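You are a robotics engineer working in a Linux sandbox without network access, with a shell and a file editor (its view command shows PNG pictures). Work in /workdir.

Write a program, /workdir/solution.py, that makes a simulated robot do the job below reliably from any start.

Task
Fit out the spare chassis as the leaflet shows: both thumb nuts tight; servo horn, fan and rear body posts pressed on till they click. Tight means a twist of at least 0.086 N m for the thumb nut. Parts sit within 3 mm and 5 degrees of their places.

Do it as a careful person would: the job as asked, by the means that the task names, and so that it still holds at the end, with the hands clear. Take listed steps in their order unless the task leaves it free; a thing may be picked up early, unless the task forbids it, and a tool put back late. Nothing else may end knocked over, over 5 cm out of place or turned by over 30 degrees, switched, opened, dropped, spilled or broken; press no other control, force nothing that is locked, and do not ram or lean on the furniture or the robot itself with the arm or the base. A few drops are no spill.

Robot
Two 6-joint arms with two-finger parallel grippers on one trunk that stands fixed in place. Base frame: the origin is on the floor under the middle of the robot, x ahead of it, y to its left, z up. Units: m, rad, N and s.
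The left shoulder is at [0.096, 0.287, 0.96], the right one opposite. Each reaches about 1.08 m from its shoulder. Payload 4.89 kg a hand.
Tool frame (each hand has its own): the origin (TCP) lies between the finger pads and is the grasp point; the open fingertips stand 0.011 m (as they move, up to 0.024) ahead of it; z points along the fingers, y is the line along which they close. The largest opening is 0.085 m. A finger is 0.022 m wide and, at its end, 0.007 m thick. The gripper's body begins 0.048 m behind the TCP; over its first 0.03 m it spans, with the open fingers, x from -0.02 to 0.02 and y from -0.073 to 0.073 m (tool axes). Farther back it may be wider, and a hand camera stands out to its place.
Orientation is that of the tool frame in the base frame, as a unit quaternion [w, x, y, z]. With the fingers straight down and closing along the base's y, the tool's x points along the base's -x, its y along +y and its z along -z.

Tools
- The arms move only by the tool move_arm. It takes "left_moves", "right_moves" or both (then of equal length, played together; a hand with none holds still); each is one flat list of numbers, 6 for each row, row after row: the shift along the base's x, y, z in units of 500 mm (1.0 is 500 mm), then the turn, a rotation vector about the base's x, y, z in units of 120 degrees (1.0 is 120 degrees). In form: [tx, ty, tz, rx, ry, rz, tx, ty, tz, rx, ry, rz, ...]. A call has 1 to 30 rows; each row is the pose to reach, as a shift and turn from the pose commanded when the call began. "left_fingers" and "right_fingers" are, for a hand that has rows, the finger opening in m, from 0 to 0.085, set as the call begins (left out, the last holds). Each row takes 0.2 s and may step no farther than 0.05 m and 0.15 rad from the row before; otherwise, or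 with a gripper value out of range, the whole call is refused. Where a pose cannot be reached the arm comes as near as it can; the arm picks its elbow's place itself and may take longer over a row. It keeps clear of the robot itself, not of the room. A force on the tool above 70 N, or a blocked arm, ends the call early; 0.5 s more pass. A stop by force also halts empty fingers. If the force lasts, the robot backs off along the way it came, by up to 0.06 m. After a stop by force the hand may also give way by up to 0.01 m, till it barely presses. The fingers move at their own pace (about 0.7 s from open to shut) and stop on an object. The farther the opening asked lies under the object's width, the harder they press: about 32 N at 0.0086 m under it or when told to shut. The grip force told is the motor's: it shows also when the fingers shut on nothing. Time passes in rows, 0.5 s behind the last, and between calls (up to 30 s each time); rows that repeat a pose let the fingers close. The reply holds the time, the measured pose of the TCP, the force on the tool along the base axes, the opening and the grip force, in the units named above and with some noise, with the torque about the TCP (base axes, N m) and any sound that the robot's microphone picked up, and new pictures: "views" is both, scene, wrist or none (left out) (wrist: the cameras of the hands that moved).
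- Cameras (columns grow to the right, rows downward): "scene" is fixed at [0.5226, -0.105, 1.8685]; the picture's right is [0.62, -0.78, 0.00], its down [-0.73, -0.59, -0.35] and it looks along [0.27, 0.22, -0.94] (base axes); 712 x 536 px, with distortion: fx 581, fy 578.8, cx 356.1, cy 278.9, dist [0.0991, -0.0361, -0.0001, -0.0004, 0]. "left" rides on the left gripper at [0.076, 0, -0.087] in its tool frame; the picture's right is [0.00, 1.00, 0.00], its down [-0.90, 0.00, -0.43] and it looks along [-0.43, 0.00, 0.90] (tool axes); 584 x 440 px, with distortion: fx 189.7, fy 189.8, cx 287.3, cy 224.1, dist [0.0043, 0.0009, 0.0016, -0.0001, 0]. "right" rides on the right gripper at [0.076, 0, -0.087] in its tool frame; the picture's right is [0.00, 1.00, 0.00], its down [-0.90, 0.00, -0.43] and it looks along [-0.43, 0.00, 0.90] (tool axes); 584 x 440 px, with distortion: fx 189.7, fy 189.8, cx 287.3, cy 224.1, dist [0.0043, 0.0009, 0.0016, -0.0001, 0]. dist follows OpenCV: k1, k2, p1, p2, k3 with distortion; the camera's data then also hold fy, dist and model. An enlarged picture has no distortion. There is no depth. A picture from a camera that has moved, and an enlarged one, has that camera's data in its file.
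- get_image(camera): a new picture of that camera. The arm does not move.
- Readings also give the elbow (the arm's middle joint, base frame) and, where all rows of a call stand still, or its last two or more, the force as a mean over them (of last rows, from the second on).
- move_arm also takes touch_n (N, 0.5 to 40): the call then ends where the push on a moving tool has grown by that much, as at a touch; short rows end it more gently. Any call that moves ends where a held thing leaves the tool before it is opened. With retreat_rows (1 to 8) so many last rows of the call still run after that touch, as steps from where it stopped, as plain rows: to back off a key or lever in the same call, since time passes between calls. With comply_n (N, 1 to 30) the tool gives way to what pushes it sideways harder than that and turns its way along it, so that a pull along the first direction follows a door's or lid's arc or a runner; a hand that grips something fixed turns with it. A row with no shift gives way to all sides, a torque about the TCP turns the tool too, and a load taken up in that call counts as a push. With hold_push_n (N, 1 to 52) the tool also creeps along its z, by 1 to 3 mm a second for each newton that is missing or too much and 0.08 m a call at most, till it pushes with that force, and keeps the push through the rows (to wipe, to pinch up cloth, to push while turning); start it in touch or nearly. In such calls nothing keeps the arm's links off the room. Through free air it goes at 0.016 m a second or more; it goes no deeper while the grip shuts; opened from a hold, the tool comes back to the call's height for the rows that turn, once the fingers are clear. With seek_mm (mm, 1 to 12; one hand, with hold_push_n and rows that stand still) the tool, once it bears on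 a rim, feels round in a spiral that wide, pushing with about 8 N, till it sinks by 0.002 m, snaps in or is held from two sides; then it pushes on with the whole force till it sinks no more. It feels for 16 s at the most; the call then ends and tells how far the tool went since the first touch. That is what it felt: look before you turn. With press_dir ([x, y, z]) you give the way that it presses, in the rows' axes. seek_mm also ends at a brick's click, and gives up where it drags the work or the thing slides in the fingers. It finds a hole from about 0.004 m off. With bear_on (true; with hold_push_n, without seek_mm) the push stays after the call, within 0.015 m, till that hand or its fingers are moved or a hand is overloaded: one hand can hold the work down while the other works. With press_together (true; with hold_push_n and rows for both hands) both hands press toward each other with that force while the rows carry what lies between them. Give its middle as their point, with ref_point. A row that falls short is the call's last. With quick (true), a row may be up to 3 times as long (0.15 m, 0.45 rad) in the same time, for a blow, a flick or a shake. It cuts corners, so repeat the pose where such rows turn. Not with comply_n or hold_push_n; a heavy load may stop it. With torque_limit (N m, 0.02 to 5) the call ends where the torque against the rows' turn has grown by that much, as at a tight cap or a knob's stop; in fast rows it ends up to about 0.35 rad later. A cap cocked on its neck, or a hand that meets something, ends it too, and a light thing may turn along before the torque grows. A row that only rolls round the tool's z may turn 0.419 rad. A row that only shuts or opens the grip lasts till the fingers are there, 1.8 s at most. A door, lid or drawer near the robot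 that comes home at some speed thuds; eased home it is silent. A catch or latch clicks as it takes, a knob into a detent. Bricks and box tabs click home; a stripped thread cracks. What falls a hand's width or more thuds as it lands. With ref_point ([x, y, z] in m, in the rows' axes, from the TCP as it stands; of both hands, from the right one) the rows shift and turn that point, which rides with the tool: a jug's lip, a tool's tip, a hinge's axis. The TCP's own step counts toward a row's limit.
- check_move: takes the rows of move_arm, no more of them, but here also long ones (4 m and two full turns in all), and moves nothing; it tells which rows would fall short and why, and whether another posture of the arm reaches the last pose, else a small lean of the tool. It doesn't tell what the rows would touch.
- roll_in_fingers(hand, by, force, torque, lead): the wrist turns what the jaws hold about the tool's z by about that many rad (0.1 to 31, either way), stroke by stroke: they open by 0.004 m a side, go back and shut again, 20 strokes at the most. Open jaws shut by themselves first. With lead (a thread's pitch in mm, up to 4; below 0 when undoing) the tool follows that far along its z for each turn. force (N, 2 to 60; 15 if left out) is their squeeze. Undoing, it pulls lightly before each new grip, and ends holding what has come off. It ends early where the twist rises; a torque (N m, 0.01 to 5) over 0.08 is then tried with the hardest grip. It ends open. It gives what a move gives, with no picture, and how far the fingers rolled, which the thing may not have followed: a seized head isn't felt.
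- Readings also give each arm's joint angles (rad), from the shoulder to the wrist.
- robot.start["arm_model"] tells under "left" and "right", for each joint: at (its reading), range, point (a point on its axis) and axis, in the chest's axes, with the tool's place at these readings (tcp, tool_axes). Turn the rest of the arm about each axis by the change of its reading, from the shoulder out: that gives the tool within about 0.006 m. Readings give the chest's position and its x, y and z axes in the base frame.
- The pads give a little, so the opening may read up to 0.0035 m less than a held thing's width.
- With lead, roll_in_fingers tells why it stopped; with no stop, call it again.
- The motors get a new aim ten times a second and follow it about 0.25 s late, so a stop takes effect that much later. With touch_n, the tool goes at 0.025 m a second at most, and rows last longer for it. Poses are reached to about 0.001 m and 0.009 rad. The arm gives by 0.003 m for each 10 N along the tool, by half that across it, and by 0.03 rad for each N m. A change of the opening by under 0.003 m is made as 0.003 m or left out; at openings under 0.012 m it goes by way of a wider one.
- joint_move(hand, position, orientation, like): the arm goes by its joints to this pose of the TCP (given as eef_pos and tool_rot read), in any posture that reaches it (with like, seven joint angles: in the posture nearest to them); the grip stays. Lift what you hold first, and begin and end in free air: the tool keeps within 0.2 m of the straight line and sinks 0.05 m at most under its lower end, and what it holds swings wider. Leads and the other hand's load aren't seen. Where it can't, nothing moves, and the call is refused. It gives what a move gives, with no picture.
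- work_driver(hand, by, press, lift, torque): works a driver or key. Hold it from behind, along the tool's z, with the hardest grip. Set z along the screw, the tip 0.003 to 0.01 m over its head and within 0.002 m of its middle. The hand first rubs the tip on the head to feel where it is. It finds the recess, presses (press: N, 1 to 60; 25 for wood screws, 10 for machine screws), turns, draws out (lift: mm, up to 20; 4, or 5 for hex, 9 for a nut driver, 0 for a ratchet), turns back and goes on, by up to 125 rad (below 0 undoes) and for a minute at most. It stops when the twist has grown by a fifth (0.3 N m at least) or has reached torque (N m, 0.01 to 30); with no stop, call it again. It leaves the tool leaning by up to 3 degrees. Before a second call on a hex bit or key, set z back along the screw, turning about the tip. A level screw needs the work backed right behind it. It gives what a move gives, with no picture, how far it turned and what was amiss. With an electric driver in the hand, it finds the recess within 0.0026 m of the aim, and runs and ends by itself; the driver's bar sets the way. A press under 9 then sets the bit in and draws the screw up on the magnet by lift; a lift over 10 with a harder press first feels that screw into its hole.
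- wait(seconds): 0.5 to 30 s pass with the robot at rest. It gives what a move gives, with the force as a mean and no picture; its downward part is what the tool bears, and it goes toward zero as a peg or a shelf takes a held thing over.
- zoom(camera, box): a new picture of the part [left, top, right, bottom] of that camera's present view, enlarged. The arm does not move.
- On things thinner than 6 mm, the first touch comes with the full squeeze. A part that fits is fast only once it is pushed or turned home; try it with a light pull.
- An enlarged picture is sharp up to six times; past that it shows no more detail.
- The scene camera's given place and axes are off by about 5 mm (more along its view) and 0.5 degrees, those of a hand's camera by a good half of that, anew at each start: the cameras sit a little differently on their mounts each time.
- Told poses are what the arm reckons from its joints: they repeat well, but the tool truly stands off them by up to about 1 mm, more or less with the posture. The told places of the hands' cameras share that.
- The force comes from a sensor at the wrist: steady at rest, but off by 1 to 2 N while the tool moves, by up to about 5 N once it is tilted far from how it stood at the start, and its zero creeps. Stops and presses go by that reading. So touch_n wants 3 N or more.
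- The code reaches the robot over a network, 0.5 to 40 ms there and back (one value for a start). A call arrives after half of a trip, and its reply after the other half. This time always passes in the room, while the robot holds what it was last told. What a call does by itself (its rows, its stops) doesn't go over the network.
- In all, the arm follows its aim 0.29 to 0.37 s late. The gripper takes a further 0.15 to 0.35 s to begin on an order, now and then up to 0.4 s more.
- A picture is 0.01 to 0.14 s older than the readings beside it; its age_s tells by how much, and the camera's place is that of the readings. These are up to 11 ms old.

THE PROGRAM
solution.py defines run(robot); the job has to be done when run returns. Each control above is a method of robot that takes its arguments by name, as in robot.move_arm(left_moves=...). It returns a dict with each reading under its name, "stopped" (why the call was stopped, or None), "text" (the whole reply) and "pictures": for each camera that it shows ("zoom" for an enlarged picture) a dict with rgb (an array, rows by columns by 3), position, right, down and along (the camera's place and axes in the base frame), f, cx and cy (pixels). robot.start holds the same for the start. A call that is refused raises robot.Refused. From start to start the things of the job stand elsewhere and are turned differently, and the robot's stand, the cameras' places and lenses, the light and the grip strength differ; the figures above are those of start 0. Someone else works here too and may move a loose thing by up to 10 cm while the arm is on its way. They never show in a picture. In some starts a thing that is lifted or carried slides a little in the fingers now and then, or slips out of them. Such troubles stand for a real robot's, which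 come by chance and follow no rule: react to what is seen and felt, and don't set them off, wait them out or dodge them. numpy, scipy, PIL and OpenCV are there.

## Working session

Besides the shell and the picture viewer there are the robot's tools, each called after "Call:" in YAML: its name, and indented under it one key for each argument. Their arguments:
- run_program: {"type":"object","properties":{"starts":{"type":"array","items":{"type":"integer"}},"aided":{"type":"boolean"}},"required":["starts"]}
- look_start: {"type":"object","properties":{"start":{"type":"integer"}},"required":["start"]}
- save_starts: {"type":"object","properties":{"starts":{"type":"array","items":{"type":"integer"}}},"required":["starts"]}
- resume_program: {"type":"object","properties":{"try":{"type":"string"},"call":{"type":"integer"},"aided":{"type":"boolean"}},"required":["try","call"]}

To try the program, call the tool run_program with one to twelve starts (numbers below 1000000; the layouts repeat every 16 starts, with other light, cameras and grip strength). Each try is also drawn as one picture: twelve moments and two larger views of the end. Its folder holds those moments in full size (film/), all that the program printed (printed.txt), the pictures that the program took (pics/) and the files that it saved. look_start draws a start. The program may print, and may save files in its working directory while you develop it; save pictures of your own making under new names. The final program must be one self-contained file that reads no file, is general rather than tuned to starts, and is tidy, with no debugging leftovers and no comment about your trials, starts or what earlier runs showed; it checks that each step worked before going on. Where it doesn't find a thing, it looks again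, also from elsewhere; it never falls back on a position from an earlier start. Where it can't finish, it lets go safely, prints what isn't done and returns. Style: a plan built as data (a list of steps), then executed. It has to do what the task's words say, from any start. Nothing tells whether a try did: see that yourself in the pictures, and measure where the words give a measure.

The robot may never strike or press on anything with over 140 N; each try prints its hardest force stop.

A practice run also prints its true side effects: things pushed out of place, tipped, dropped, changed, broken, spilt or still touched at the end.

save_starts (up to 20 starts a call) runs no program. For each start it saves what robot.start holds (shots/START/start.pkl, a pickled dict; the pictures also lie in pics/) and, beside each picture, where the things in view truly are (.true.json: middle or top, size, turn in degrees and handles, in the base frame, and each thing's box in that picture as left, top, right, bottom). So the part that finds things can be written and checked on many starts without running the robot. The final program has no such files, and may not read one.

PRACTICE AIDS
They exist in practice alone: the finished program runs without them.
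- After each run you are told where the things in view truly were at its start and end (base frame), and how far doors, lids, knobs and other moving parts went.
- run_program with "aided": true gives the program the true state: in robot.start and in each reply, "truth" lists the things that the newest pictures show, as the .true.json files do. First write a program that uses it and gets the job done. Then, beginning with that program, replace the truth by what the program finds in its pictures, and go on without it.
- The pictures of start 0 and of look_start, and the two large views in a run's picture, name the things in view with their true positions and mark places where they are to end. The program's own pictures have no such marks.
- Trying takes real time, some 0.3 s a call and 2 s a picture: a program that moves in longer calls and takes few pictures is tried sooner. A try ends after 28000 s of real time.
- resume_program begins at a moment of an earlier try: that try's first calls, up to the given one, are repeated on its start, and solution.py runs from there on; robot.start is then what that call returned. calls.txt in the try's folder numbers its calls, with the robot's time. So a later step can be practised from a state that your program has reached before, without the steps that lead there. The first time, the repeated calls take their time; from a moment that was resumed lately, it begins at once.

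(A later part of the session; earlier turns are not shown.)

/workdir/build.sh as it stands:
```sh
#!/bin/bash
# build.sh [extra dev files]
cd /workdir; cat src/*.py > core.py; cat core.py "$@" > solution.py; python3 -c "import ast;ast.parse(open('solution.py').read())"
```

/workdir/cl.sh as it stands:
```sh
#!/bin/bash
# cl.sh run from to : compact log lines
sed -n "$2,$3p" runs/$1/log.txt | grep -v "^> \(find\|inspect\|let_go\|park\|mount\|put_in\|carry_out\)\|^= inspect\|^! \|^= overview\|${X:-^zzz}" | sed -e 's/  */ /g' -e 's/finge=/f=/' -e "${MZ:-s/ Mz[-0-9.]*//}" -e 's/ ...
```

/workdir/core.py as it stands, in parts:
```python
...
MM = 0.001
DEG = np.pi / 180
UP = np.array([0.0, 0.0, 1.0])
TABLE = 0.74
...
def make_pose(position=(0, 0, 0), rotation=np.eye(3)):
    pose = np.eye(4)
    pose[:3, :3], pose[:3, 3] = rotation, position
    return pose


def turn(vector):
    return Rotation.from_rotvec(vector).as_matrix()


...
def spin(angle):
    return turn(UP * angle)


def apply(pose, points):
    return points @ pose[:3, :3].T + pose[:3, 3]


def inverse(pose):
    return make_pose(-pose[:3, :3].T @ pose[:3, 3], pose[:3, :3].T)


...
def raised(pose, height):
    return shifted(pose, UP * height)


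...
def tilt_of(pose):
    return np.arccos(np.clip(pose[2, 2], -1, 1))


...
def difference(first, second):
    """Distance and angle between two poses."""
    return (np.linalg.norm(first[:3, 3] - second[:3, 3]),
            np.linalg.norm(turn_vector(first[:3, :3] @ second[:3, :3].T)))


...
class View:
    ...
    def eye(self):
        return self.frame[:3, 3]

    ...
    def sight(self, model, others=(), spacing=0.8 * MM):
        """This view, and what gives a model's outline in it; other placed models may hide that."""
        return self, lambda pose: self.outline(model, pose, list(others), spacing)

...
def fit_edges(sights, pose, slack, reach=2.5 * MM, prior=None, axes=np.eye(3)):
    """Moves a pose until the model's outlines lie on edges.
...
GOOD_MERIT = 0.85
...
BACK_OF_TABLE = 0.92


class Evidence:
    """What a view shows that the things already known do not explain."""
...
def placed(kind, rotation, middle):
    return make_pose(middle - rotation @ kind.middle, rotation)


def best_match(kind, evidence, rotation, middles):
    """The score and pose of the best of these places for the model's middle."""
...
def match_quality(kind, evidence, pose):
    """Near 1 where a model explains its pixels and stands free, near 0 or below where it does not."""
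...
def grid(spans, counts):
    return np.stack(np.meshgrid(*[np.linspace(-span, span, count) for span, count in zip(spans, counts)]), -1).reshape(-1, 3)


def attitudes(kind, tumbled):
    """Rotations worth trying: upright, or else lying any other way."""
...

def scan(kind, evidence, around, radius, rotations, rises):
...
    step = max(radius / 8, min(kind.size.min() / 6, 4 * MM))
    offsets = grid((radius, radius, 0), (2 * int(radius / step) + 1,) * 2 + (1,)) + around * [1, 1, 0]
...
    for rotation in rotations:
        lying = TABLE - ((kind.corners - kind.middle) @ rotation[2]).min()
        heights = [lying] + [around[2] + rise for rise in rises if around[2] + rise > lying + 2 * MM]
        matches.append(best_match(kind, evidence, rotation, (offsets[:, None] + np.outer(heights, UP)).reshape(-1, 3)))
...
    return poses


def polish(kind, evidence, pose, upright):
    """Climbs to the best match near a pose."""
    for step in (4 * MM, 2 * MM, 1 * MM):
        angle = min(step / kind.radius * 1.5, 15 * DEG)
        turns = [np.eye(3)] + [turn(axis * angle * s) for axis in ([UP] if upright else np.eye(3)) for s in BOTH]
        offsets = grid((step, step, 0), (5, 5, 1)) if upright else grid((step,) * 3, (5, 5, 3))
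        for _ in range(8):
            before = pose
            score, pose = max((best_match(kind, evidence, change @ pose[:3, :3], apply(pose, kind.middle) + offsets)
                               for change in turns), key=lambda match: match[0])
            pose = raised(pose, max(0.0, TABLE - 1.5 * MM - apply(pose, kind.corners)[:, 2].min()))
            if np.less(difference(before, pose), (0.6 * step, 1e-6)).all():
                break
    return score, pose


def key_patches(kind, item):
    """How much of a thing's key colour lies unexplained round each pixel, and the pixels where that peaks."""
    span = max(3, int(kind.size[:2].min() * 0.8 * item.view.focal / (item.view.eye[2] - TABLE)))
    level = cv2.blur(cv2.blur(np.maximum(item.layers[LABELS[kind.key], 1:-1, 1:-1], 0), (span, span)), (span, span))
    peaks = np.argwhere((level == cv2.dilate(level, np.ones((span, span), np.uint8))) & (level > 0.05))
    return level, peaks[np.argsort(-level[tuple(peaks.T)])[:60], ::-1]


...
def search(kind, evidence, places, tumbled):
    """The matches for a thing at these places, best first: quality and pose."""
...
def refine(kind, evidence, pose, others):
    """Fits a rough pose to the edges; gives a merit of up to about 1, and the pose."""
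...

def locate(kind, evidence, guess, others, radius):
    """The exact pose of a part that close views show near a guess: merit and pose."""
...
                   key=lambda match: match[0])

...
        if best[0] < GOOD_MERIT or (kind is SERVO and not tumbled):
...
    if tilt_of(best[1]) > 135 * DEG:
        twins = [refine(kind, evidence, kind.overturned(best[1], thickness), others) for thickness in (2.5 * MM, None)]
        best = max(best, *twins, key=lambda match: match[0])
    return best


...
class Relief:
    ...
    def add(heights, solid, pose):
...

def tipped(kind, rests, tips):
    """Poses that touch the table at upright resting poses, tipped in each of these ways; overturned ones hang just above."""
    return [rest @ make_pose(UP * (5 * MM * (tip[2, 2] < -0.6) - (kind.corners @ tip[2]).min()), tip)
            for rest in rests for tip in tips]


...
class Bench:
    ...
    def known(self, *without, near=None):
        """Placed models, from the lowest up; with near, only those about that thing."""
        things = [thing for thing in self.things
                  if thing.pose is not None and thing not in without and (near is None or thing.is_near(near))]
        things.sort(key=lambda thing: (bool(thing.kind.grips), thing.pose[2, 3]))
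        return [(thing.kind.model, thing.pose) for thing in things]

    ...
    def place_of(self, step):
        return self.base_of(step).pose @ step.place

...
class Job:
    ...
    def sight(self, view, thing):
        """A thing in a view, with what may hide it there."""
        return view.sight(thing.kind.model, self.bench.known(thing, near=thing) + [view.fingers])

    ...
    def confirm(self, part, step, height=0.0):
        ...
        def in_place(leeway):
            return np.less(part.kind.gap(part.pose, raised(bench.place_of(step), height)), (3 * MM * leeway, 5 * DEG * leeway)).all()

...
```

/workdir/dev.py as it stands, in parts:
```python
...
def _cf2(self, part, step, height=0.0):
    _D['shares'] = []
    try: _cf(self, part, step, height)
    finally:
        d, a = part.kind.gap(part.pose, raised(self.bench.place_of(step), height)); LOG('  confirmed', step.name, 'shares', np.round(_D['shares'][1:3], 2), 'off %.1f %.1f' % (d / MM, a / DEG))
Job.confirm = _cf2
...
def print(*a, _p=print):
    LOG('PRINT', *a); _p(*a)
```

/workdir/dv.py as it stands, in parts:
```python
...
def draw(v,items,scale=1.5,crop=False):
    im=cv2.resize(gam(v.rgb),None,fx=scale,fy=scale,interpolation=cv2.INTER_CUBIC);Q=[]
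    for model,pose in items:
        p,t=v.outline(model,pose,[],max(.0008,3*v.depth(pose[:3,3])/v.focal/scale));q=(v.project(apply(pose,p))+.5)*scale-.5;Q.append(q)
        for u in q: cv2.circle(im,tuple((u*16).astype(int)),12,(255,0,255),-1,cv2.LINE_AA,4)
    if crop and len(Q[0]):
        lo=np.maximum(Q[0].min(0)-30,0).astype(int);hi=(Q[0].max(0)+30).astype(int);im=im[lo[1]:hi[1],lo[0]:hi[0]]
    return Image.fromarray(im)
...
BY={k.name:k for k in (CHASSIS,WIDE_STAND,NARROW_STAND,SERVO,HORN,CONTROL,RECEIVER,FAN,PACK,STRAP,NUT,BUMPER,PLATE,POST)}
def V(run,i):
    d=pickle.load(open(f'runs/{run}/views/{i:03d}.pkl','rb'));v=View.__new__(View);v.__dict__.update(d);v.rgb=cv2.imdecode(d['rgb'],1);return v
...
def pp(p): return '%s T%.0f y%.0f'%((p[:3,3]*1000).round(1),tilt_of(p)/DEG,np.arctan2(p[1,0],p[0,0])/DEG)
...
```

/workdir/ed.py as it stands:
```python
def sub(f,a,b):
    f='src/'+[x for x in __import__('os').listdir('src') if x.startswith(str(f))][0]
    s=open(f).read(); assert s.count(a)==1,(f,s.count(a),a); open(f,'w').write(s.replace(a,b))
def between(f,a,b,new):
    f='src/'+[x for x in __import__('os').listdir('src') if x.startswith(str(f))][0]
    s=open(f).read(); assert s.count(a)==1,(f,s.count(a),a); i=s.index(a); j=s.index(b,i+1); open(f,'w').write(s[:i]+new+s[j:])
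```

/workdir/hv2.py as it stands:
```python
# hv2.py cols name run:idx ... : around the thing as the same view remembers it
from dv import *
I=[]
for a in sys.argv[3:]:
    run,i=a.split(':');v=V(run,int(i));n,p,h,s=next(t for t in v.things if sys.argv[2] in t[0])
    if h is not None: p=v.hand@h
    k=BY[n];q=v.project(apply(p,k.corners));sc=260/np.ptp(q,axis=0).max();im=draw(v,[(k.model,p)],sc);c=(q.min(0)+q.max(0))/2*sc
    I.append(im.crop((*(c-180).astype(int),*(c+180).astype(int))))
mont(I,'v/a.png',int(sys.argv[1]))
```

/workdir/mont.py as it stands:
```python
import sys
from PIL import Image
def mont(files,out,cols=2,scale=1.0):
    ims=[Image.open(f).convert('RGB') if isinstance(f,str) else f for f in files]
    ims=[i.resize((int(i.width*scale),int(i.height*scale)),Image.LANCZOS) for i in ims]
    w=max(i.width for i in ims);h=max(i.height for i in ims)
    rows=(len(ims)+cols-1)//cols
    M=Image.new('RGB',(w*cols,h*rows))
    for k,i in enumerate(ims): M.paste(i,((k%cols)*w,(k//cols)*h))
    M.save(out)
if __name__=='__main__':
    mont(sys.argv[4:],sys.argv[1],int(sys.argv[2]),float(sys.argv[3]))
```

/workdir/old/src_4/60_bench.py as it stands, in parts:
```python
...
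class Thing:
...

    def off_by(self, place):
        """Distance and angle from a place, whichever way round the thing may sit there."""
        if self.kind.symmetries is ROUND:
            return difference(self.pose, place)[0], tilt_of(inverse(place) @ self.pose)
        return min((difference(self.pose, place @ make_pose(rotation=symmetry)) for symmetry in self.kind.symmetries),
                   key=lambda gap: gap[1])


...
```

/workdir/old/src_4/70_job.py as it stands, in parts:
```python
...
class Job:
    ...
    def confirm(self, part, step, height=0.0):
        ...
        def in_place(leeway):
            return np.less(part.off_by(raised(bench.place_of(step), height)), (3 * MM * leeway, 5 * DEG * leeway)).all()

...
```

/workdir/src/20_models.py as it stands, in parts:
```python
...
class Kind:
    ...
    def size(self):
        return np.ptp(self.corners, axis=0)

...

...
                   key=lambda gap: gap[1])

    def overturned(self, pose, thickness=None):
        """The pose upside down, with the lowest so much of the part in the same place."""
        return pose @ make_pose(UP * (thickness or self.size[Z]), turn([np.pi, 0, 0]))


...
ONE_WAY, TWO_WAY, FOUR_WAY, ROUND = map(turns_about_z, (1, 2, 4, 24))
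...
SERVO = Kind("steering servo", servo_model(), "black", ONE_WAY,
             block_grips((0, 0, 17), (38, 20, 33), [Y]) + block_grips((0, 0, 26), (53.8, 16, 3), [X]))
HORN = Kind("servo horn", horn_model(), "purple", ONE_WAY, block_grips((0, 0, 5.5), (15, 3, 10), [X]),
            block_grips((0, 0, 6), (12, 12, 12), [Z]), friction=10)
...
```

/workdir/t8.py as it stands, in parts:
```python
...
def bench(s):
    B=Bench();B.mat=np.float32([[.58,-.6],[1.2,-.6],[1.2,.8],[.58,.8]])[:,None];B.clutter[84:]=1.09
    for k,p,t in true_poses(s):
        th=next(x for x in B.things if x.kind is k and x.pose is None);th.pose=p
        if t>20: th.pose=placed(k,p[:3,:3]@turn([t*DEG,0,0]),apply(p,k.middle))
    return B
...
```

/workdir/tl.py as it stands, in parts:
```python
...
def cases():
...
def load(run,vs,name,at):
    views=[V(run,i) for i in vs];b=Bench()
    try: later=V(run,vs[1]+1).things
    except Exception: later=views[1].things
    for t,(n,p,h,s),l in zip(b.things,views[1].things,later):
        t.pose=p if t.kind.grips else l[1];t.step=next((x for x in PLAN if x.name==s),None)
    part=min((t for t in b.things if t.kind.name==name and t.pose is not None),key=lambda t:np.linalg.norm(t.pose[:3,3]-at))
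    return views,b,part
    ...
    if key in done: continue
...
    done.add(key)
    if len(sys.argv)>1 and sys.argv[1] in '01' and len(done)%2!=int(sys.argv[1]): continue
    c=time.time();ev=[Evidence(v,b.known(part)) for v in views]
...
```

```bash
cd /workdir && export OMP_NUM_THREADS=1 && python3 - <<'E'
from ed import *
between(35,'''def scan(kind''','''def polish''','''def scan(kind, evidence, around, radius, rotations, rises):
    """Poses with the middle near a place, on the table or so far above the place: best first, each turned another way."""
    step = max(radius / 8, min(kind.size.min() / 6, 4 * MM))
    offsets = grid((radius, radius, 0), (2 * int(radius / step) + 1,) * 2 + (1,)) + around * [1, 1, 0]
    matches, poses = [], []
    for rotation in rotations:
        lying = TABLE - ((kind.corners - kind.middle) @ rotation[2]).min()
        heights = [lying] + [around[2] + rise for rise in rises if around[2] + rise > lying + 2 * MM]
        matches.append(best_match(kind, evidence, rotation, (offsets[:, None] + np.outer(heights, UP)).reshape(-1, 3)))
    for _, pose in sorted(matches, key=lambda match: -match[0])[:120]:
        if all(kind.gap(pose, other)[1] > 40 * DEG for other in poses):
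            poses.append(pose)
    return poses


''')
between(35,'''def locate(kind''','''    if tilt_of(best[1]) > 135''','''def locate(kind, evidence, guess, others, radius):
    """The exact pose of a part that close views show near a guess: merit and pose."""
    def best_of(poses):
        return max([best] + [refine(kind, evidence, polish(kind, evidence, pose, False)[1], others) for pose in poses],
                   key=lambda match: match[0])

    best = refine(kind, evidence, guess, others)
    best = best_of([guess])
    for tumbled, count in ((False, 2), (True, 6)):
        if best[0] < GOOD_MERIT or (kind is SERVO and not tumbled):
            middle = apply(best[1] if best[0] > 0.35 else guess, kind.middle)
            best = best_of(scan(kind, evidence, middle, radius, attitudes(kind, tumbled), RISES)[:count])
    if best[0] < GOOD_MERIT and tilt_of(best[1]) > 20 * DEG:
        best = best_of([placed(kind, best[1][:3, :3] @ turn(axis * np.pi), apply(best[1], kind.middle)) for axis in np.eye(3)])
''')
sub(35,'''BACK_OF_TABLE = 0.92
''','''RISES = np.array([-7, 0, 7, 14]) * MM
BACK_OF_TABLE = 0.92
''')
sub(20,'''    def overturned(self''','''    def gap(self, pose, other):
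        """Distance and angle between two poses, whichever way round the part may sit."""
        if self.symmetries is ROUND:
            return difference(pose, other)[0], tilt_of(inverse(other) @ pose)
        return min((difference(pose, other @ make_pose(rotation=symmetry)) for symmetry in self.symmetries),
                   key=lambda gap: gap[1])

    def overturned(self''')
between(60,'''
    def off_by(self''','''

def tipped''','')
sub(70,'''np.less(part.off_by(raised(bench.place_of(step), height)), (3''','''np.less(part.kind.gap(part.pose, raised(bench.place_of(step), height)), (3''')
s=open('dev.py').read().replace("part.off_by(raised(self.bench.place_of(step), height))","part.kind.gap(part.pose, raised(self.bench.place_of(step), height))");open('dev.py','w').write(s)
s=open('tl.py').read().replace("    done.add(key)\n","    if np.linalg.norm(part.middle-t['centre'])>.1 and 'post' not in name: continue\n    done.add(key)\n");open('tl.py','w').write(s)
E
./build.sh; (python3 tl.py 0 > /tmp/a0 2>&1 & python3 tl.py 1 > /tmp/a1 2>&1; wait); sort -k1.4 /tmp/a0 /tmp/a1
```

```text
   025_16      v103 strap    guess  2 T  0 | was 0.84 T172 | 0.81 T  1 e 1.6 14s
   025_16      v34 servo    guess  2 T  0 | was 0.62 T  0 | 0.62 T  0 e 1.0 12s
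   025_2       v64 fan      guess  1 T  0 | was 0.80 T  0 | 0.78 T  1 e 0.9 10s
   025_2       v72 fan      guess  3 T  0 | was 0.72 T  1 | 0.72 T  1 e 1.1  8s
   025_2       v79 fan      guess  9 T  0 | was 0.73 T  0 | 0.74 T  0 e 1.3  8s
   025_2       v87 fan      guess  1 T  0 | was 0.74 T  1 | 0.74 T  0 e 0.7  8s
   025_2       v93 fan      guess  1 T  0 | was 0.76 T  1 | 0.76 T  1 e 1.1 11s
   025_2       v99 fan      guess  2 T  0 | was 0.76 T  0 | 0.76 T  0 e 0.9 11s
XX 026_1       v113 plate    guess  1 T  0 | was 0.75 T  0 | 0.77 T172 e 9.6 22s
   026_1       v45 pack     guess 73 T  0 | was 0.45 T 19 | 0.78 T  0 e 1.1 12s
XX 026_15      v11 servo    guess 87 T 90 | was 0.16 T 14 | 0.17 T139 e73.8 23s
   026_15      v121 strap    guess  1 T  0 | was 0.74 T  8 | 0.74 T  0 e 1.4 19s
   026_15      v130 nut      guess  2 T 38 | was 1.01 T 37 | 1.01 T 37 e 0.6  1s
   026_15      v145 nut      guess  1 T 90 | was 0.98 T 91 | 0.98 T 91 e 1.0  7s
   026_15      v15 servo    guess  4 T 90 | was 0.73 T 88 | 0.74 T 89 e 1.5 14s
   026_15      v96 pack     guess 49 T  0 | was 0.38 T 17 | 0.97 T  0 e 0.3  4s
   026_3       v40 fan      guess  4 T  0 | was 0.72 T  0 | 0.72 T  0 e 2.2  7s
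   026_8       v104 nut      guess  3 T 42 | was 1.04 T 41 | 1.04 T 41 e 0.9  1s
   026_8       v69 strap    guess  6 T  7 | was 0.85 T173 | 0.84 T  9 e 2.5 17s
   026_8       v71 strap    guess  9 T  7 | was 0.86 T172 | 0.87 T 10 e 2.6  2s
XX 026_9       v101 strap    guess  7 T108 | was 0.70 T116 | 0.70 T116 e 2.3 17s
   026_9       v103 strap    guess  2 T108 | was 0.73 T116 | 0.77 T108 e 1.1 17s
   027_34      v24 horn     guess 20 T 90 | was 0.69 T 84 | 0.87 T 89 e 2.4 17s
   027_34      v29 horn     guess 12 T180 | was 0.84 T179 | 0.84 T179 e 2.8 12s
XX 027_34      v54 receiver guess 71 T  0 | was 0.00 T 45 | 0.00 T 45 e95.9 13s
XX 027_35      v129 post     guess379 T  0 | was 0.61 T 94 | 0.61 T 88 e379.7  9s
XX 027_35      v7 post     guess468 T  0 | was 0.61 T 80 | 0.47 T 28 e476.7 12s
   027_36      v17 servo    guess 35 T 90 | was 0.45 T 90 | 0.68 T 90 e 1.1 14s
   027_36      v21 servo    guess  4 T 90 | was 0.80 T 90 | 0.80 T 90 e 1.1 12s
   027_36      v31 servo    guess 36 T119 | was 0.36 T 62 | 0.66 T120 e 1.6 18s
   027_36      v35 servo    guess  9 T119 | was 0.68 T120 | 0.68 T120 e 2.0 15s
   027_36      v40 servo    guess  9 T 90 | was 0.43 T 92 | 0.62 T 90 e 1.6 19s
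   027_36      v57 servo    guess 11 T 90 | was 0.41 T 90 | 0.58 T 90 e 1.6 20s
XX 027_37      v33 control  guess 78 T  0 | was 0.00 T 25 | 0.00 T 25 e54.1 10s
XX 027_38      v68 strap    guess  1 T  0 | was 0.78 T  8 | 0.77 T  8 e 1.7 16s
XX 027_39      v81 pack     guess 93 T  0 | was -0.03 T120 | -0.03 T120 e150.0 14s
   027_41      v116 nut      guess  1 T  0 | was 0.74 T  0 | 0.75 T  0 e 0.9  9s
   027_41      v139 bumper   guess  2 T  0 | was 0.55 T  0 | 0.55 T  0 e 1.1 13s
   027_41      v141 bumper   guess  1 T  0 | was 0.55 T  0 | 0.55 T  0 e 1.2 13s
XX 027_41      v84 strap    guess  5 T108 | was 0.72 T118 | 0.72 T118 e 1.8 16s
   027_42      v62 pack     guess  2 T  0 | was 0.77 T  0 | 0.77 T  0 e 2.1 17s
   027_45      v108 bumper   guess 63 T  0 | was 0.41 T 18 | 1.07 T  0 e 1.3  4s
   027_45      v79 strap    guess  1 T  0 | was 0.77 T  4 | 0.77 T  4 e 0.7 23s
   027_46      v17 strap    guess  5 T  0 | was 0.79 T  0 | 0.78 T  0 e 2.3 17s
   027_47      v123 nut      guess  2 T 90 | was 0.87 T 89 | 0.87 T 89 e 0.7  1s
   027_47      v13 nut      guess  8 T 90 | was 0.96 T 89 | 0.97 T 89 e 1.8  9s
```

```bash
cd /workdir && export OMP_NUM_THREADS=1 && cat > tl2.py <<'E'
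# tl2.py run:view ... : locate, with the parts of the merit and pictures
from tl import *
C={(c[0].replace('start',''),c[1][0]):c for c in cases()};I=[]
for a in sys.argv[1:]:
    r,i=a.split(':');run,vs,name,at,m0,t0=C[r,int(i)]
    views,b,part=load(run,vs,name,at);ev=[Evidence(v,b.known(part)) for v in views];k=part.kind
    m,p=locate(k,ev,part.pose,b.known(part,near=part),0.012)
    sights=[v.sight(k.model,b.known(part,near=part)+[v.fingers],max(.0006,k.radius/50)) for v in views]
    print(a,name,'%.2f'%m,pp(p),'quality %.2f share %.2f'%(match_quality(k,ev,p),fit_edges(sights,p,(.1,)*6,.001)[1]))
    for v in views:
        im=draw(v,[(k.model,p)],1.5,True);s=440/max(im.size);I.append(im.resize((int(im.size[0]*s),int(im.size[1]*s)),Image.LANCZOS))
mont(I,'v/a.png',4)
E
python3 tl2.py 027_36:57 025_16:34 026_1:113 027_41:139 027_38:68 027_41:84
```

```text
027_36:57 steering servo 0.58 [850.7  89.5 750.9] T90 y91 quality 0.34 share 0.77
025_16:34 steering servo 0.62 [739.4 266.2 742.6] T0 y-75 quality 0.21 share 0.83
026_1:113 bumper plate 0.77 [770.  110.8 767.4] T172 y13 quality 0.65 share 0.89
027_41:139 foam bumper 0.55 [815.9 335.6 743.4] T0 y-92 quality 0.05 share 0.85
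027_38:68 battery strap 0.77 [ 961.5 -195.9  739.4] T8 y26 quality 0.86 share 0.53
027_41:84 battery strap 0.72 [793.6 -33.7 750.7] T118 y-13 quality 0.72 share 0.52
```

View /workdir/v/a.png

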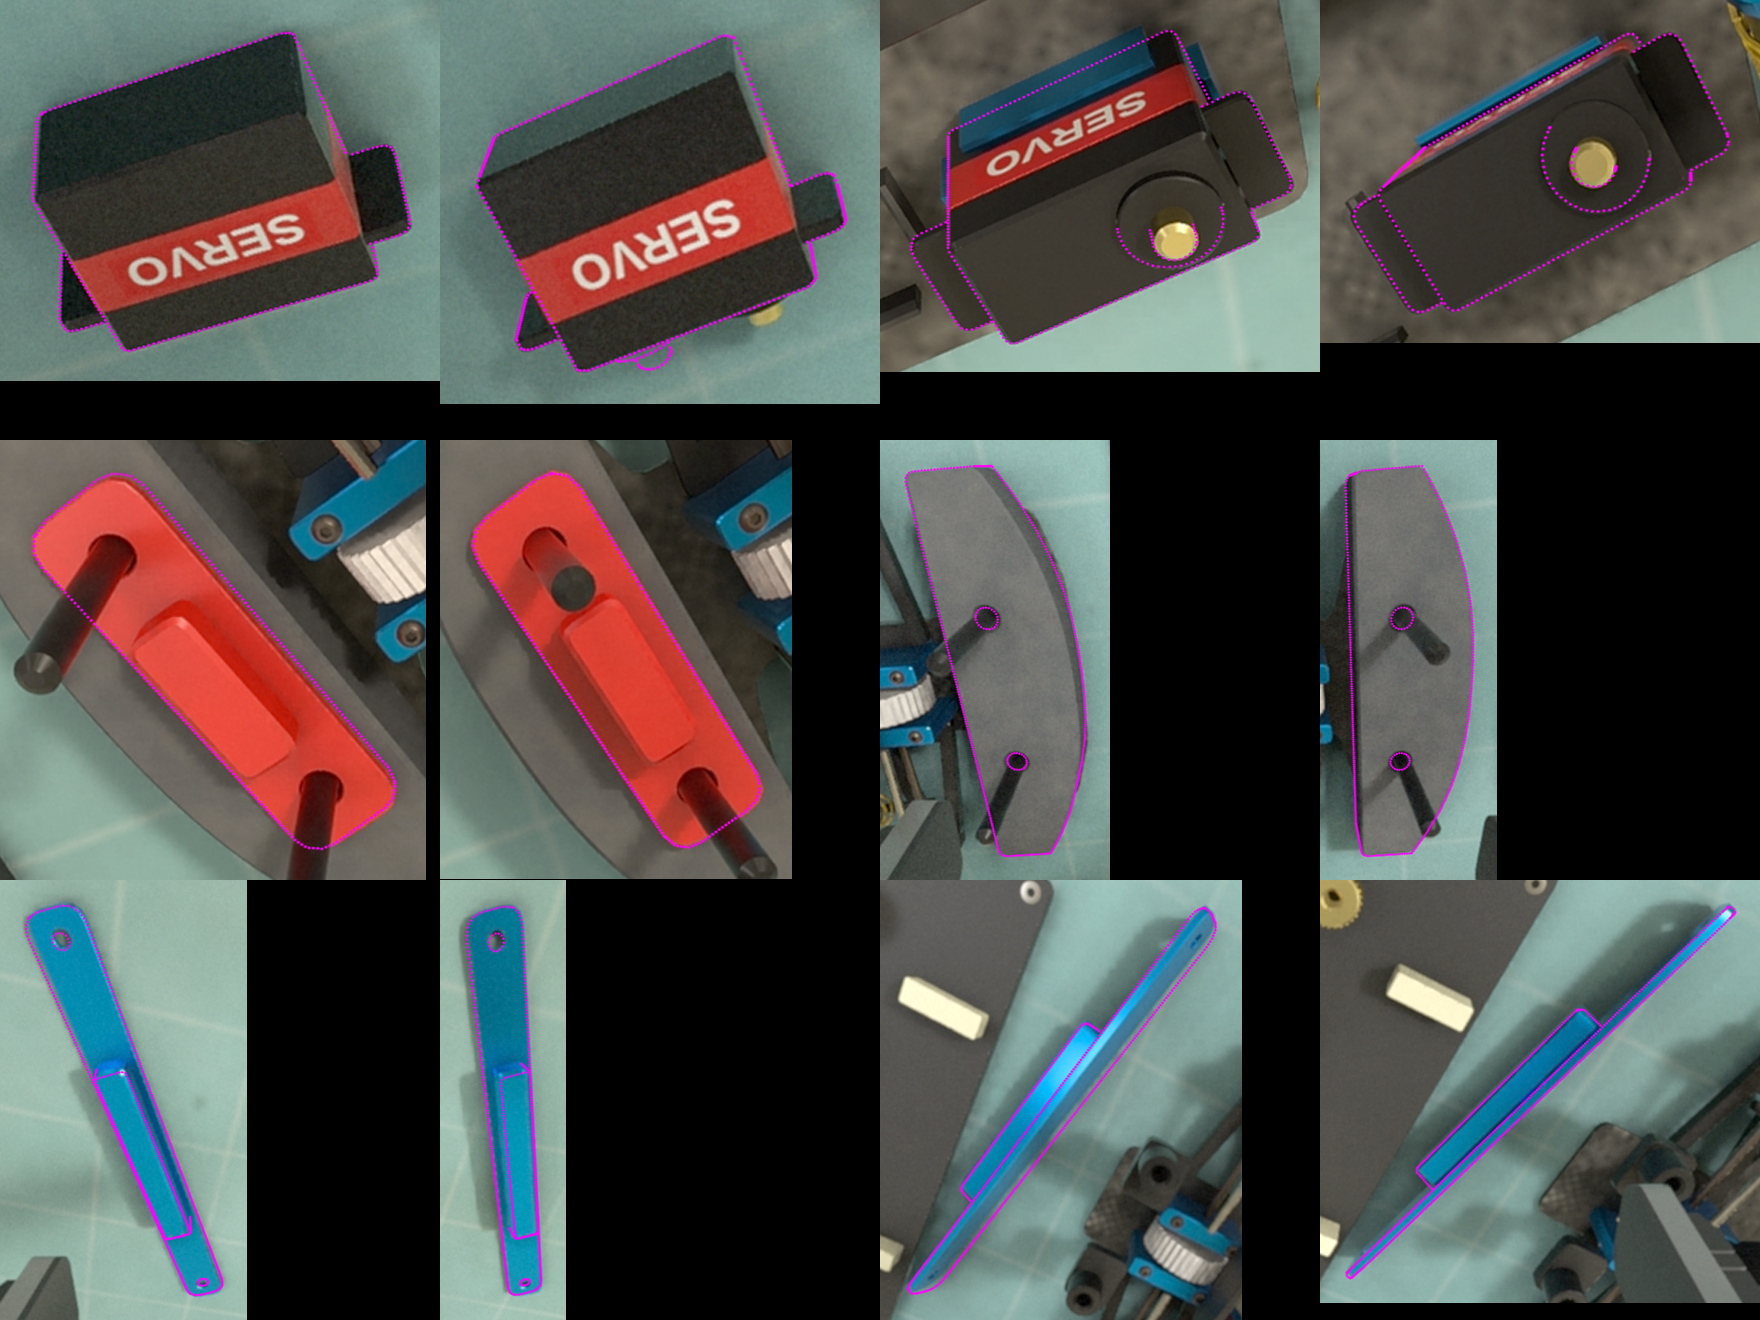

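```bash
cd /workdir && python3 - <<'E'
import glob,re,collections
S=collections.defaultdict(list);P=collections.defaultdict(list)
for f in sorted(glob.glob('runs/027*/log.txt')):
    L=open(f).read().split('\n')
    for l in L:
        m=re.match(r'  confirmed (.*) shares \[(.*)\] off (\S+) (\S+)',l)
        if m: P[m[1]].append('%.2f/%s/%s'%(max(map(float,m[2].split())),m[3],m[4]))
    for i,l in enumerate(L):
        if l.startswith('> confirm'):
            m=re.search(r'chassis share (\S+)',L[i+2])
            if m: S[re.sub(r' [0-9.]+$','',l[11:])].append(float(m[1]))
for k,v in S.items(): print(k[-22:],' '.join('%.2f'%x for x in sorted(v)))
for k,v in P.items(): print(k[-12:],' '.join(sorted(v)[:5]), '| worst angle',max(float(x.split('/')[2]) for x in v))
E
python3 h1.py 2>/dev/null | head -5; cat h1.py | head -20
```

```text
g servo steering servo 0.75 0.77 0.78 0.79 0.80 0.82 0.82 0.82 0.83 0.87 0.88
servo horn servo horn 0.80 0.82 0.83 0.83 0.83 0.84 0.85 0.85 0.86 0.86 0.87
 control speed control 0.62 0.65 0.68 0.69 0.71 0.75 0.75 0.78 0.81 0.82 0.83
receiver receiver 0.58 0.66 0.68 0.68 0.69 0.70 0.73 0.75 0.75 0.77
fan fan 0.66 0.70 0.71 0.78 0.79 0.81 0.81 0.81 0.86 0.86 0.89
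ack front battery pack 0.51 0.63 0.74 0.75 0.79 0.80 0.83 0.86 0.91 0.92 0.93 0.95
pack rear battery pack 0.38 0.42 0.64 0.69 0.72 0.74 0.75 0.78 0.82 0.82 0.93
ry strap battery strap 0.67 0.69 0.72 0.73 0.77 0.77 0.79 0.81 0.84 0.84 0.87
mb nut front thumb nut 0.60 0.62 0.62 0.63 0.64 0.73 0.74 0.76 0.77 0.78 0.78 0.78 0.78 0.79 0.80 0.81 0.82 0.83 0.83 0.84 0.88 0.88
umb nut rear thumb nut 0.76 0.77 0.77 0.78 0.80 0.80 0.80 0.80 0.81 0.82 0.82 0.83 0.84 0.84 0.84 0.86 0.87 0.88 0.89 0.91 0.94 0.94 0.95
oam bumper foam bumper 0.39 0.74 0.74 0.75 0.76 0.78 0.78 0.79 0.79 0.79 0.80
per plate bumper plate 0.71 0.72 0.72 0.72 0.73 0.74 0.76 0.77 0.79 0.82 0.87
t motor side body post 0.78 0.79 0.81 0.81 0.82 0.82 0.82 0.86 0.87 0.90 0.91
battery side body post 0.79 0.79 0.84 0.84 0.84 0.85 0.89 0.89 0.89 0.92
eering servo 0.80/0.3/0.4 0.81/0.3/0.2 0.83/0.4/0.3 0.83/0.4/0.7 0.84/0.1/0.2 | worst angle 0.7
servo horn 0.71/1.0/0.3 0.79/0.3/0.6 0.85/0.1/1.0 0.85/0.6/0.7 0.87/0.2/1.5 | worst angle 2.6
peed control 0.84/0.7/0.2 0.86/0.9/0.9 0.87/0.2/0.9 0.87/0.7/0.2 0.88/0.3/0.5 | worst angle 0.9
receiver 0.76/0.1/0.3 0.87/2.0/0.4 0.97/0.6/0.3 0.98/1.6/0.2 0.99/0.4/0.1 | worst angle 0.4
fan 0.75/1.2/1.4 0.81/0.6/0.3 0.84/0.8/0.6 0.85/0.7/0.3 0.86/0.5/0.2 | worst angle 1.4
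battery pack 0.55/4.8/0.0 0.61/0.7/0.9 0.93/0.5/0.2 0.93/2.1/0.4 0.96/1.5/0.2 | worst angle 0.9
battery pack 0.60/0.7/0.1 0.90/0.7/0.1 0.90/1.0/0.4 0.92/0.7/0.1 0.93/0.5/0.2 | worst angle 0.5
attery strap 0.52/1.3/4.3 0.61/0.2/0.3 0.61/0.4/0.3 0.61/0.8/0.4 0.62/0.2/0.3 | worst angle 4.3
nt thumb nut 0.59/0.3/0.0 0.64/0.4/0.0 0.70/0.2/0.0 0.72/0.4/0.0 0.77/0.1/0.0 | worst angle 0.1
ar thumb nut 0.56/0.3/0.0 0.60/0.3/0.0 0.66/0.4/0.0 0.69/0.3/0.0 0.73/0.2/0.0 | worst angle 0.1
foam bumper 0.30/4.3/0.3 0.87/0.6/0.3 0.88/0.8/0.6 0.91/0.8/0.1 0.91/0.8/0.4 | worst angle 0.6
bumper plate 0.53/1.5/0.1 0.59/0.8/2.4 0.60/1.1/0.3 0.61/0.3/0.5 0.62/1.0/1.1 | worst angle 2.4
de body post 0.80/0.3/0.1 0.82/0.1/0.1 0.82/0.2/0.0 0.83/0.1/0.0 0.84/0.4/0.2 | worst angle 0.2
de body post 0.73/0.3/0.1 0.76/0.5/0.2 0.81/0.3/0.1 0.82/0.2/0.1 0.82/0.3/0.1 | worst angle 0.2
# true minus believed pose of held parts (tool axes)
from dv import *
for run in sys.argv[1:]:
    last=None
    for f in sorted(glob.glob(f'runs/{run}/views/*.pkl')):
        d=pickle.load(open(f,'rb'))
        for n,p,h,s in d['things']:
            if h is not None and d['truth']:
                k=BY[n];P=d['hand']@h;m=apply(P,k.middle)
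                T=[t for t in d['truth'] if KINDS.get(t['name']) is k]
                if not T: continue
                t=min(T,key=lambda t:np.linalg.norm(t['centre']-m))
                e=(t['centre']-m)@d['hand'][:3,:3]*1000
                if last!=n: print('\n',run[:3],n,end=': ')
                last=n
                print('v%d %s T%.0f/%.0f;'%(d['index'],','.join('%.1f'%x for x in e),t['tilt'],tilt_of(P)/DEG),end=' ')
```

```bash
cd /workdir && export OMP_NUM_THREADS=1 && a=$(grep -n "carry_out  servo horn" runs/027_start37/log.txt | cut -d: -f1); b=$(grep -n "carry_out  speed" runs/027_start37/log.txt | cut -d: -f1); W=150 ./cl.sh 027_start37 $a $b; grep VERDICT runs/027_start37/log.txt | cut -c1-200
```

```text
 #78 147s m1 -> [835.5 343. 826. ] F[-0.6 0.8 0.7] w28.1 g0 
 #79 151s m14 f=0.085 -> [747.6 466.6 865. ] F[-0.3 0.5 0.7] w84.9 g0 
 view 22 zoom 5.7
 #82 154s m3 f=0.085 -> [754. 555.9 865.8] F[-0.1 0.2 0.4] w84.9 g0 
 view 23 zoom 5.3
 ~chassis 0.97 d[0.91 0.39 0.08] r[0.02 0.01 0.07] -> [789.3 277.8 740.4] T0.0 y-91.3
 ~narrow stand 0.66 d[-0.4 0.52 0.77] r[0.01 0.01 0.1 ] -> [800.1 511.3 740.8] T0.0 y0.1
= locate servo horn [754.4 509.8 757.6] T0.0 y-94.4 0.012 -> 0.928 [754.4 510.4 756.8] T0.0 y-89.7 
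= route servo horn servo horn -> left c1.3 lean 0/0 w15/27/23 True [3s]
> pick servo horn left c1.3 lean 0/0 w15/27/23
 #85 161s m5 f=0.027 -> [758.6 510.3 834.8] F[0. 0.2 1.1] w27.1 g0 
 view 24 zoom 6.0
 fit pick servo horn 0.94 d[ 0.37 -0.17 -0.01] r[-0. -0.01 -0.1 ] -> [754.7 510.3 756.8] T0.0 y-89.8
 #88 163s m1 -> [759.1 510.5 819.5] F[-0.1 1.3 1.1] w26.9 g0 
 #89 165s m7 touch=4 -> [759.1 510.4 784. ] F[-0.2 0.6 1.4] w26.9 g0 
 #90 167s m2 f=0.0 -> [759.1 510.4 784. ] F[0. 0.9 1.5] w15.2 g28 
 view 25 zoom 3.2
 fit learn_held servo horn 0.94 d[ 0. -0.16 -0.01] r[-0.01 -0.01 -0.14] -> [754.5 510.5 756.9] T0.0 y-89.5
> lift left servo horn servo horn
 #93 169s m4 -> [758.7 510.4 798.9] F[-0.5 1.1 0.1] w14.7 g28 
= lift left servo horn servo horn -> True 
> line_up left servo horn servo horn [0. 0. 0.] T0.0 y-0.0
 #94 172s m6 -> [839.6 352.3 853.8] F[-0.2 1. 0.6] w14.5 g28 
 view 26 zoom 3.6
 held servo horn 0.61/0.64 d[-0.64 0.02 -0.02] r[ 0.01 0.09 -0.17]
 ~chassis 0.88 d[-0.62 -0.25 -0.33] r[-0.04 0.02 -0.05] -> [788.7 277.5 740. ] T0.0 y-91.4
 ~servo 0.75 d[-0.28 -0.22 0.05] r[-0.14 0.01 -0.5 ] -> [834.9 342.7 743.2] T0.0 y-91.2
 #97 176s m1 -> [838.5 352.5 817.8] F[0.2 0.5 0.2] w14.5 g28 
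 view 27 zoom 3.1
 held servo horn 0.73/0.75 d[ 0.01 -0. 0.02] r[-0. 0.11 -0.22]
 ~chassis 0.82 d[ 0.39 -0.13 0.18] r[ 0. -0.02 -0.01] -> [789.1 277.4 740.2] T0.0 y-91.4
 ~servo 0.68 d[-0.22 0.13 0.15] r[-0. 0.02 0.36] -> [835. 342.7 743.5] T0.0 y-90.8
 #100 179s m1 -> [839. 352.7 818.2] F[-0.4 0.7 0.8] w14.5 g28 
> seat left servo horn servo horn False
 left 11.1
 #101 181s m5 touch=4.0 -> [839. 353. 808.2] F[-0.1 1.3 1.6] w14.5 g28 TOUCH 
 #102 182s m4 hold_=10 -> [839.5 353. 807.8] F[-1.6 1.2 10.3] w14.5 g28 
 view 28 zoom 3.0
 held servo horn 0.74/0.74 d[0.06 0.03 0.01] r[ 0.01 0. -0.1 ]
 left 0.8
= seat left servo horn servo horn False -> True 
 #105 186s m2 f=0.023 -> [838.9 352.7 807.6] F[-0.3 1.4 1.1] w23.7 g0 
 #106 187s m3 -> [838.3 352.2 838.5] F[0. 0.7 0.3] w23.7 g0 
 #107 188s m1 -> [838.5 352.2 843. ] F[-1. 0.9 0.4] w23.7 g0 
> press_home left servo horn servo horn
 #108 190s m3 f=0.0022 -> [835. 352.9 836.6] F[-0.1 0.6 1.2] w1.2 g0 
 #109 193s m8 touch=4.0 -> [835.1 352.8 815.7] F[-0.1 1.3 1.1] w0.0 g6 TOUCH 
 #110 194s m4 hold_=16 -> [835.9 353.2 815.1] L1 F[-2.7 1.5 16.2] w0.0 g19 
 #111 196s m4 hold_=22 -> [835.7 353.2 814.2] L1 F[-3.1 0.5 20.9] w0.0 g18 heard: snap
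 #112 197s m1 f=0.0322 -> [835.1 352.7 833.7] F[-0.4 1.3 0.7] w32.0 g0 
 #113 198s m1 -> [835.3 353.7 843.4] L1 F[0.3 0.9 0.2] w32.0 g0 
> confirm servo horn servo horn 0
 view 29 zoom 3.9
 ~chassis 0.85 d[ 0.06 0.1 -0.4 ] r[-0. 0.02 -0.02] -> [789.1 277.5 739.8] T0.0 y-91.4
 confirmed servo horn shares [0.71 0.71] off 1.0 0.3
STATE 2 call 115
VERDICT servo 0,1,-0 y0 T0; **horn 2,2,-2 y15 T0; control 0,-0,-0 y0 T0; **receiver -192,143,-3 y-53 T0; fan 0,-0,0 y-1 T0; pack 0,0,-1 y0 T0; pack -0,-1,-1 y0 T0; strap -1,-0,-1 y0 T0; nut -0,0,0 y-0
```

```bash
cd /workdir && export OMP_NUM_THREADS=1 && python3 hv2.py 5 horn 027_start37:24 027_start37:25 027_start37:26 027_start37:27 027_start37:29
```

```text
(no output)
```

View /workdir/v/a.png

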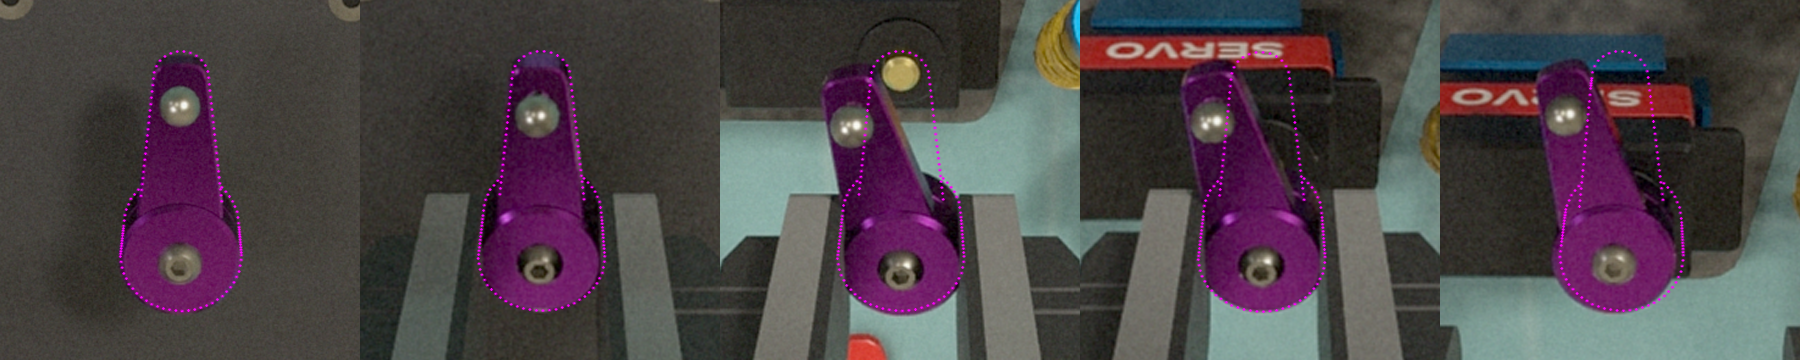

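```bash
cd /workdir && export OMP_NUM_THREADS=1 && cat > h3.py <<'E'
# horn yaw (truth, relative to the servo) view by view, with the finger width
from dv import *
import os
for d in sorted(glob.glob('runs/'+sys.argv[1]+'*')):
    out=[];last=None
    for f in sorted(glob.glob(d+'/views/*.pkl')):
        v=pickle.load(open(f,'rb'));n,p,h,s=next(t for t in v['things'] if 'horn' in t[0])
        T={t['name']:t for t in v['truth'] or []}
        if 'servo horn' not in T: continue
        y=T['servo horn']['yaw']
        if h is not None:
            P=v['hand']@h;out.append('v%d w%.1f e%.0f'%(v['index'],v['width']*1000,(y-np.arctan2(P[1,0],P[0,0])/DEG+180)%360-180))
        elif s and 'steering servo' in T:
            out.append('| end %.0f'%((y-T['steering servo']['yaw']+180)%360-180));break
    print(d[5:].replace('start',''),'; '.join(out))
E
python3 h3.py 02[67]
```

```text
026_0 v17 w14.8 e-2; v18 w14.8 e-1; v19 w14.8 e-1; | end -1
026_1 v17 w14.8 e0; v18 w14.8 e1; v19 w14.8 e1; | end 1
026_15 v34 w14.8 e0; v35 w14.8 e0; v36 w14.8 e1; v37 w14.8 e1; v38 w14.8 e1; v42 w14.8 e2; v43 w14.8 e2; v44 w14.8 e2; v45 w14.8 e7; v46 w14.8 e8; v50 w14.8 e1; v51 w14.8 e0; v52 w14.8 e0; v53 w14.8 e2; v54 w14.8 e2; v58 w14.8 e1; v59 w14.8 e1; v60 w14.8 e1; | end 0
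026_3 v17 w14.7 e0; v18 w14.7 e1; v19 w14.7 e0; | end 0
026_8 v17 w14.8 e0; v18 w14.8 e0; v19 w14.8 e0; v20 w14.8 e-2; v21 w14.8 e-1; v25 w14.8 e-0; v26 w14.8 e-0; v27 w14.8 e-0; | end -1
026_9 v17 w14.7 e-0; v18 w14.7 e-0; v19 w14.7 e-0; v20 w14.7 e-2; v21 w14.7 e-1; v25 w14.7 e-1; v26 w14.7 e-0; v27 w14.7 e-0; v28 w14.7 e-2; v29 w14.7 e-1; v33 w14.7 e3; v34 w14.7 e2; v35 w14.7 e2; v36 w14.7 e6; v37 w14.7 e6; v41 w14.7 e-0; v42 w14.7 e-0; v43 w14.7 e0; | end 0
027_34 v23 w14.9 e-0; v27 w14.3 e-177; v28 w14.3 e123; v32 w14.9 e0; v33 w14.9 e-0; v37 w14.9 e1; v38 w14.9 e0; v39 w14.9 e1; v40 w14.9 e1; | end -2
027_35 v27 w14.8 e-0; v28 w14.8 e-0; v29 w14.8 e-0; v30 w14.8 e-0; | end -1
027_36 
027_37 v25 w14.7 e1; v26 w14.5 e14; v27 w14.5 e14; v28 w14.5 e14; | end 15
027_38 v23 w15.0 e-0; v24 w15.0 e0; v25 w15.0 e0; v26 w15.0 e0; | end -1
027_39 v23 w14.9 e1; v24 w14.9 e-0; v25 w14.9 e0; v26 w14.9 e0; v27 w14.9 e-0; v28 w14.9 e0; v29 w14.9 e-0; v30 w14.9 e0; v31 w14.9 e1; v32 w14.9 e0; v33 w14.9 e0; v34 w14.9 e0; v35 w14.9 e1; v36 w14.9 e1; v40 w14.9 e2; v41 w14.9 e1; v42 w14.9 e1; v43 w14.9 e1; | end 1
027_41 v29 w14.7 e0; v30 w14.7 e0; v31 w14.7 e-0; v32 w14.7 e-0; | end 0
027_42 v29 w14.7 e0; v30 w14.7 e-0; v31 w14.7 e0; v32 w14.7 e-0; | end -1
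027_43 v21 w14.8 e1; v22 w14.8 e1; v23 w14.8 e1; v24 w14.8 e1; | end 2
027_45 v27 w14.9 e2; v28 w14.9 e1; v29 w14.9 e1; v30 w14.9 e1; | end 0
027_46 v35 w14.8 e-0; v36 w14.8 e0; v37 w14.8 e-0; v38 w14.8 e-0; | end 1
027_47 v25 w14.8 e-0; v26 w14.8 e0; v27 w14.8 e0; v28 w14.8 e0; | end -2
```

```bash
cd /workdir && export OMP_NUM_THREADS=1 && python3 - <<'E'
from ed import *
sub(35,'''def key_patches(''','''def twisted(kind, item, pose):
    """The pose turned about the part's own axis so that its colours fit best."""
    angles = np.arange(-24, 25, 1.5) * DEG
    poses = [pose @ make_pose(rotation=spin(angle)) for angle in angles]
    scores = [match_quality(kind, [item], pose) for pose in poses]
    return poses[np.convolve(scores - np.min(scores), np.hanning(7), "same").argmax()]


def key_patches(''')
E
./build.sh; cat > h4.py <<'E'
from dv import *
import time
for d in sorted(glob.glob('runs/'+sys.argv[1]+'*')):
    out=[]
    for f in sorted(glob.glob(d+'/views/*.pkl'))[:70]:
        v=pickle.load(open(f,'rb'));n,p,h,s=next(t for t in v['things'] if 'horn' in t[0])
        T={t['name']:t for t in v['truth'] or []}
        if 'servo horn' not in T or (h is None and not s): continue
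        v=V(d[5:],v['index']);P=v.hand@h if h is not None else p
        if tilt_of(P)>.3: continue
        known=[(BY[n].model,q) for n,q,_,_ in sorted([t for t in v.things if t[1] is not None and 'horn' not in t[0]],key=lambda t:(bool(BY[t[0]].grips),t[1][2,3]))]
        t=time.time();Q=twisted(HORN,Evidence(v,known),P);t=time.time()-t
        e=lambda P:(T['servo horn']['yaw']-np.arctan2(P[1,0],P[0,0])/DEG+180)%360-180
        out.append('%s%.0f>%.0f'%('|'*bool(s),e(P),e(Q)))
        if s: break
    print(d[5:].replace('start',''),' '.join(out),'%.1fs'%t)
E
python3 h4.py 02[67]
```

```text
026_0 -2>-0 -1>0 -1>-1 |-1>1 0.2s
026_1 0>0 1>1 1>1 |1>2 0.1s
026_15 0>0 0>0 1>1 1>1 1>1 2>-1 2>0 2>0 7>-2 8>2 1>-1 0>0 0>0 2>1 2>2 1>-0 1>1 1>1 |1>-1 0.1s
026_3 0>0 1>1 0>0 |0>2 0.2s
026_8 0>0 0>0 0>0 -2>-0 -1>-1 -0>-0 -0>-0 -0>-0 |-1>1 0.3s
026_9 -0>-0 -0>-0 -0>-0 -2>1 -1>-1 -1>0 -0>1 -0>-0 -2>-0 -1>-1 3>1 2>2 2>0 6>-0 6>2 -0>-0 -0>-0 0>0 |0>0 0.1s
027_34 -0>-0 123>101 1>1 0>0 1>1 1>1 |-2>-2 0.3s
027_35 -0>-0 -0>-0 -0>-0 -0>-0 |-1>0 0.2s
027_36  0.2s
027_37 1>1 14>-1 14>-1 14>-1 |14>-4 0.3s
027_38 -0>-0 0>0 0>0 0>0 |-1>1 0.2s
027_39 1>1 -0>-0 0>0 0>0 -0>-0 0>0 -0>-0 0>0 1>1 0>0 0>0 0>0 1>-8 1>-20 2>0 1>1 1>1 1>-1 |2>0 0.3s
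027_41 0>0 0>2 -0>-0 -0>1 |0>2 0.2s
027_42 0>0 -0>-0 0>0 -0>-0 |-1>2 0.3s
027_43 1>-1 1>1 1>1 1>1 |2>0 0.3s
027_45 2>0 1>-1 1>-0 1>1 |0>0 0.3s
027_46 -0>-0 0>0 -0>-0 -0>-0 |1>-2 0.4s
027_47 -0>-0 0>0 0>0 0>0 |-2>-0 0.3s
```

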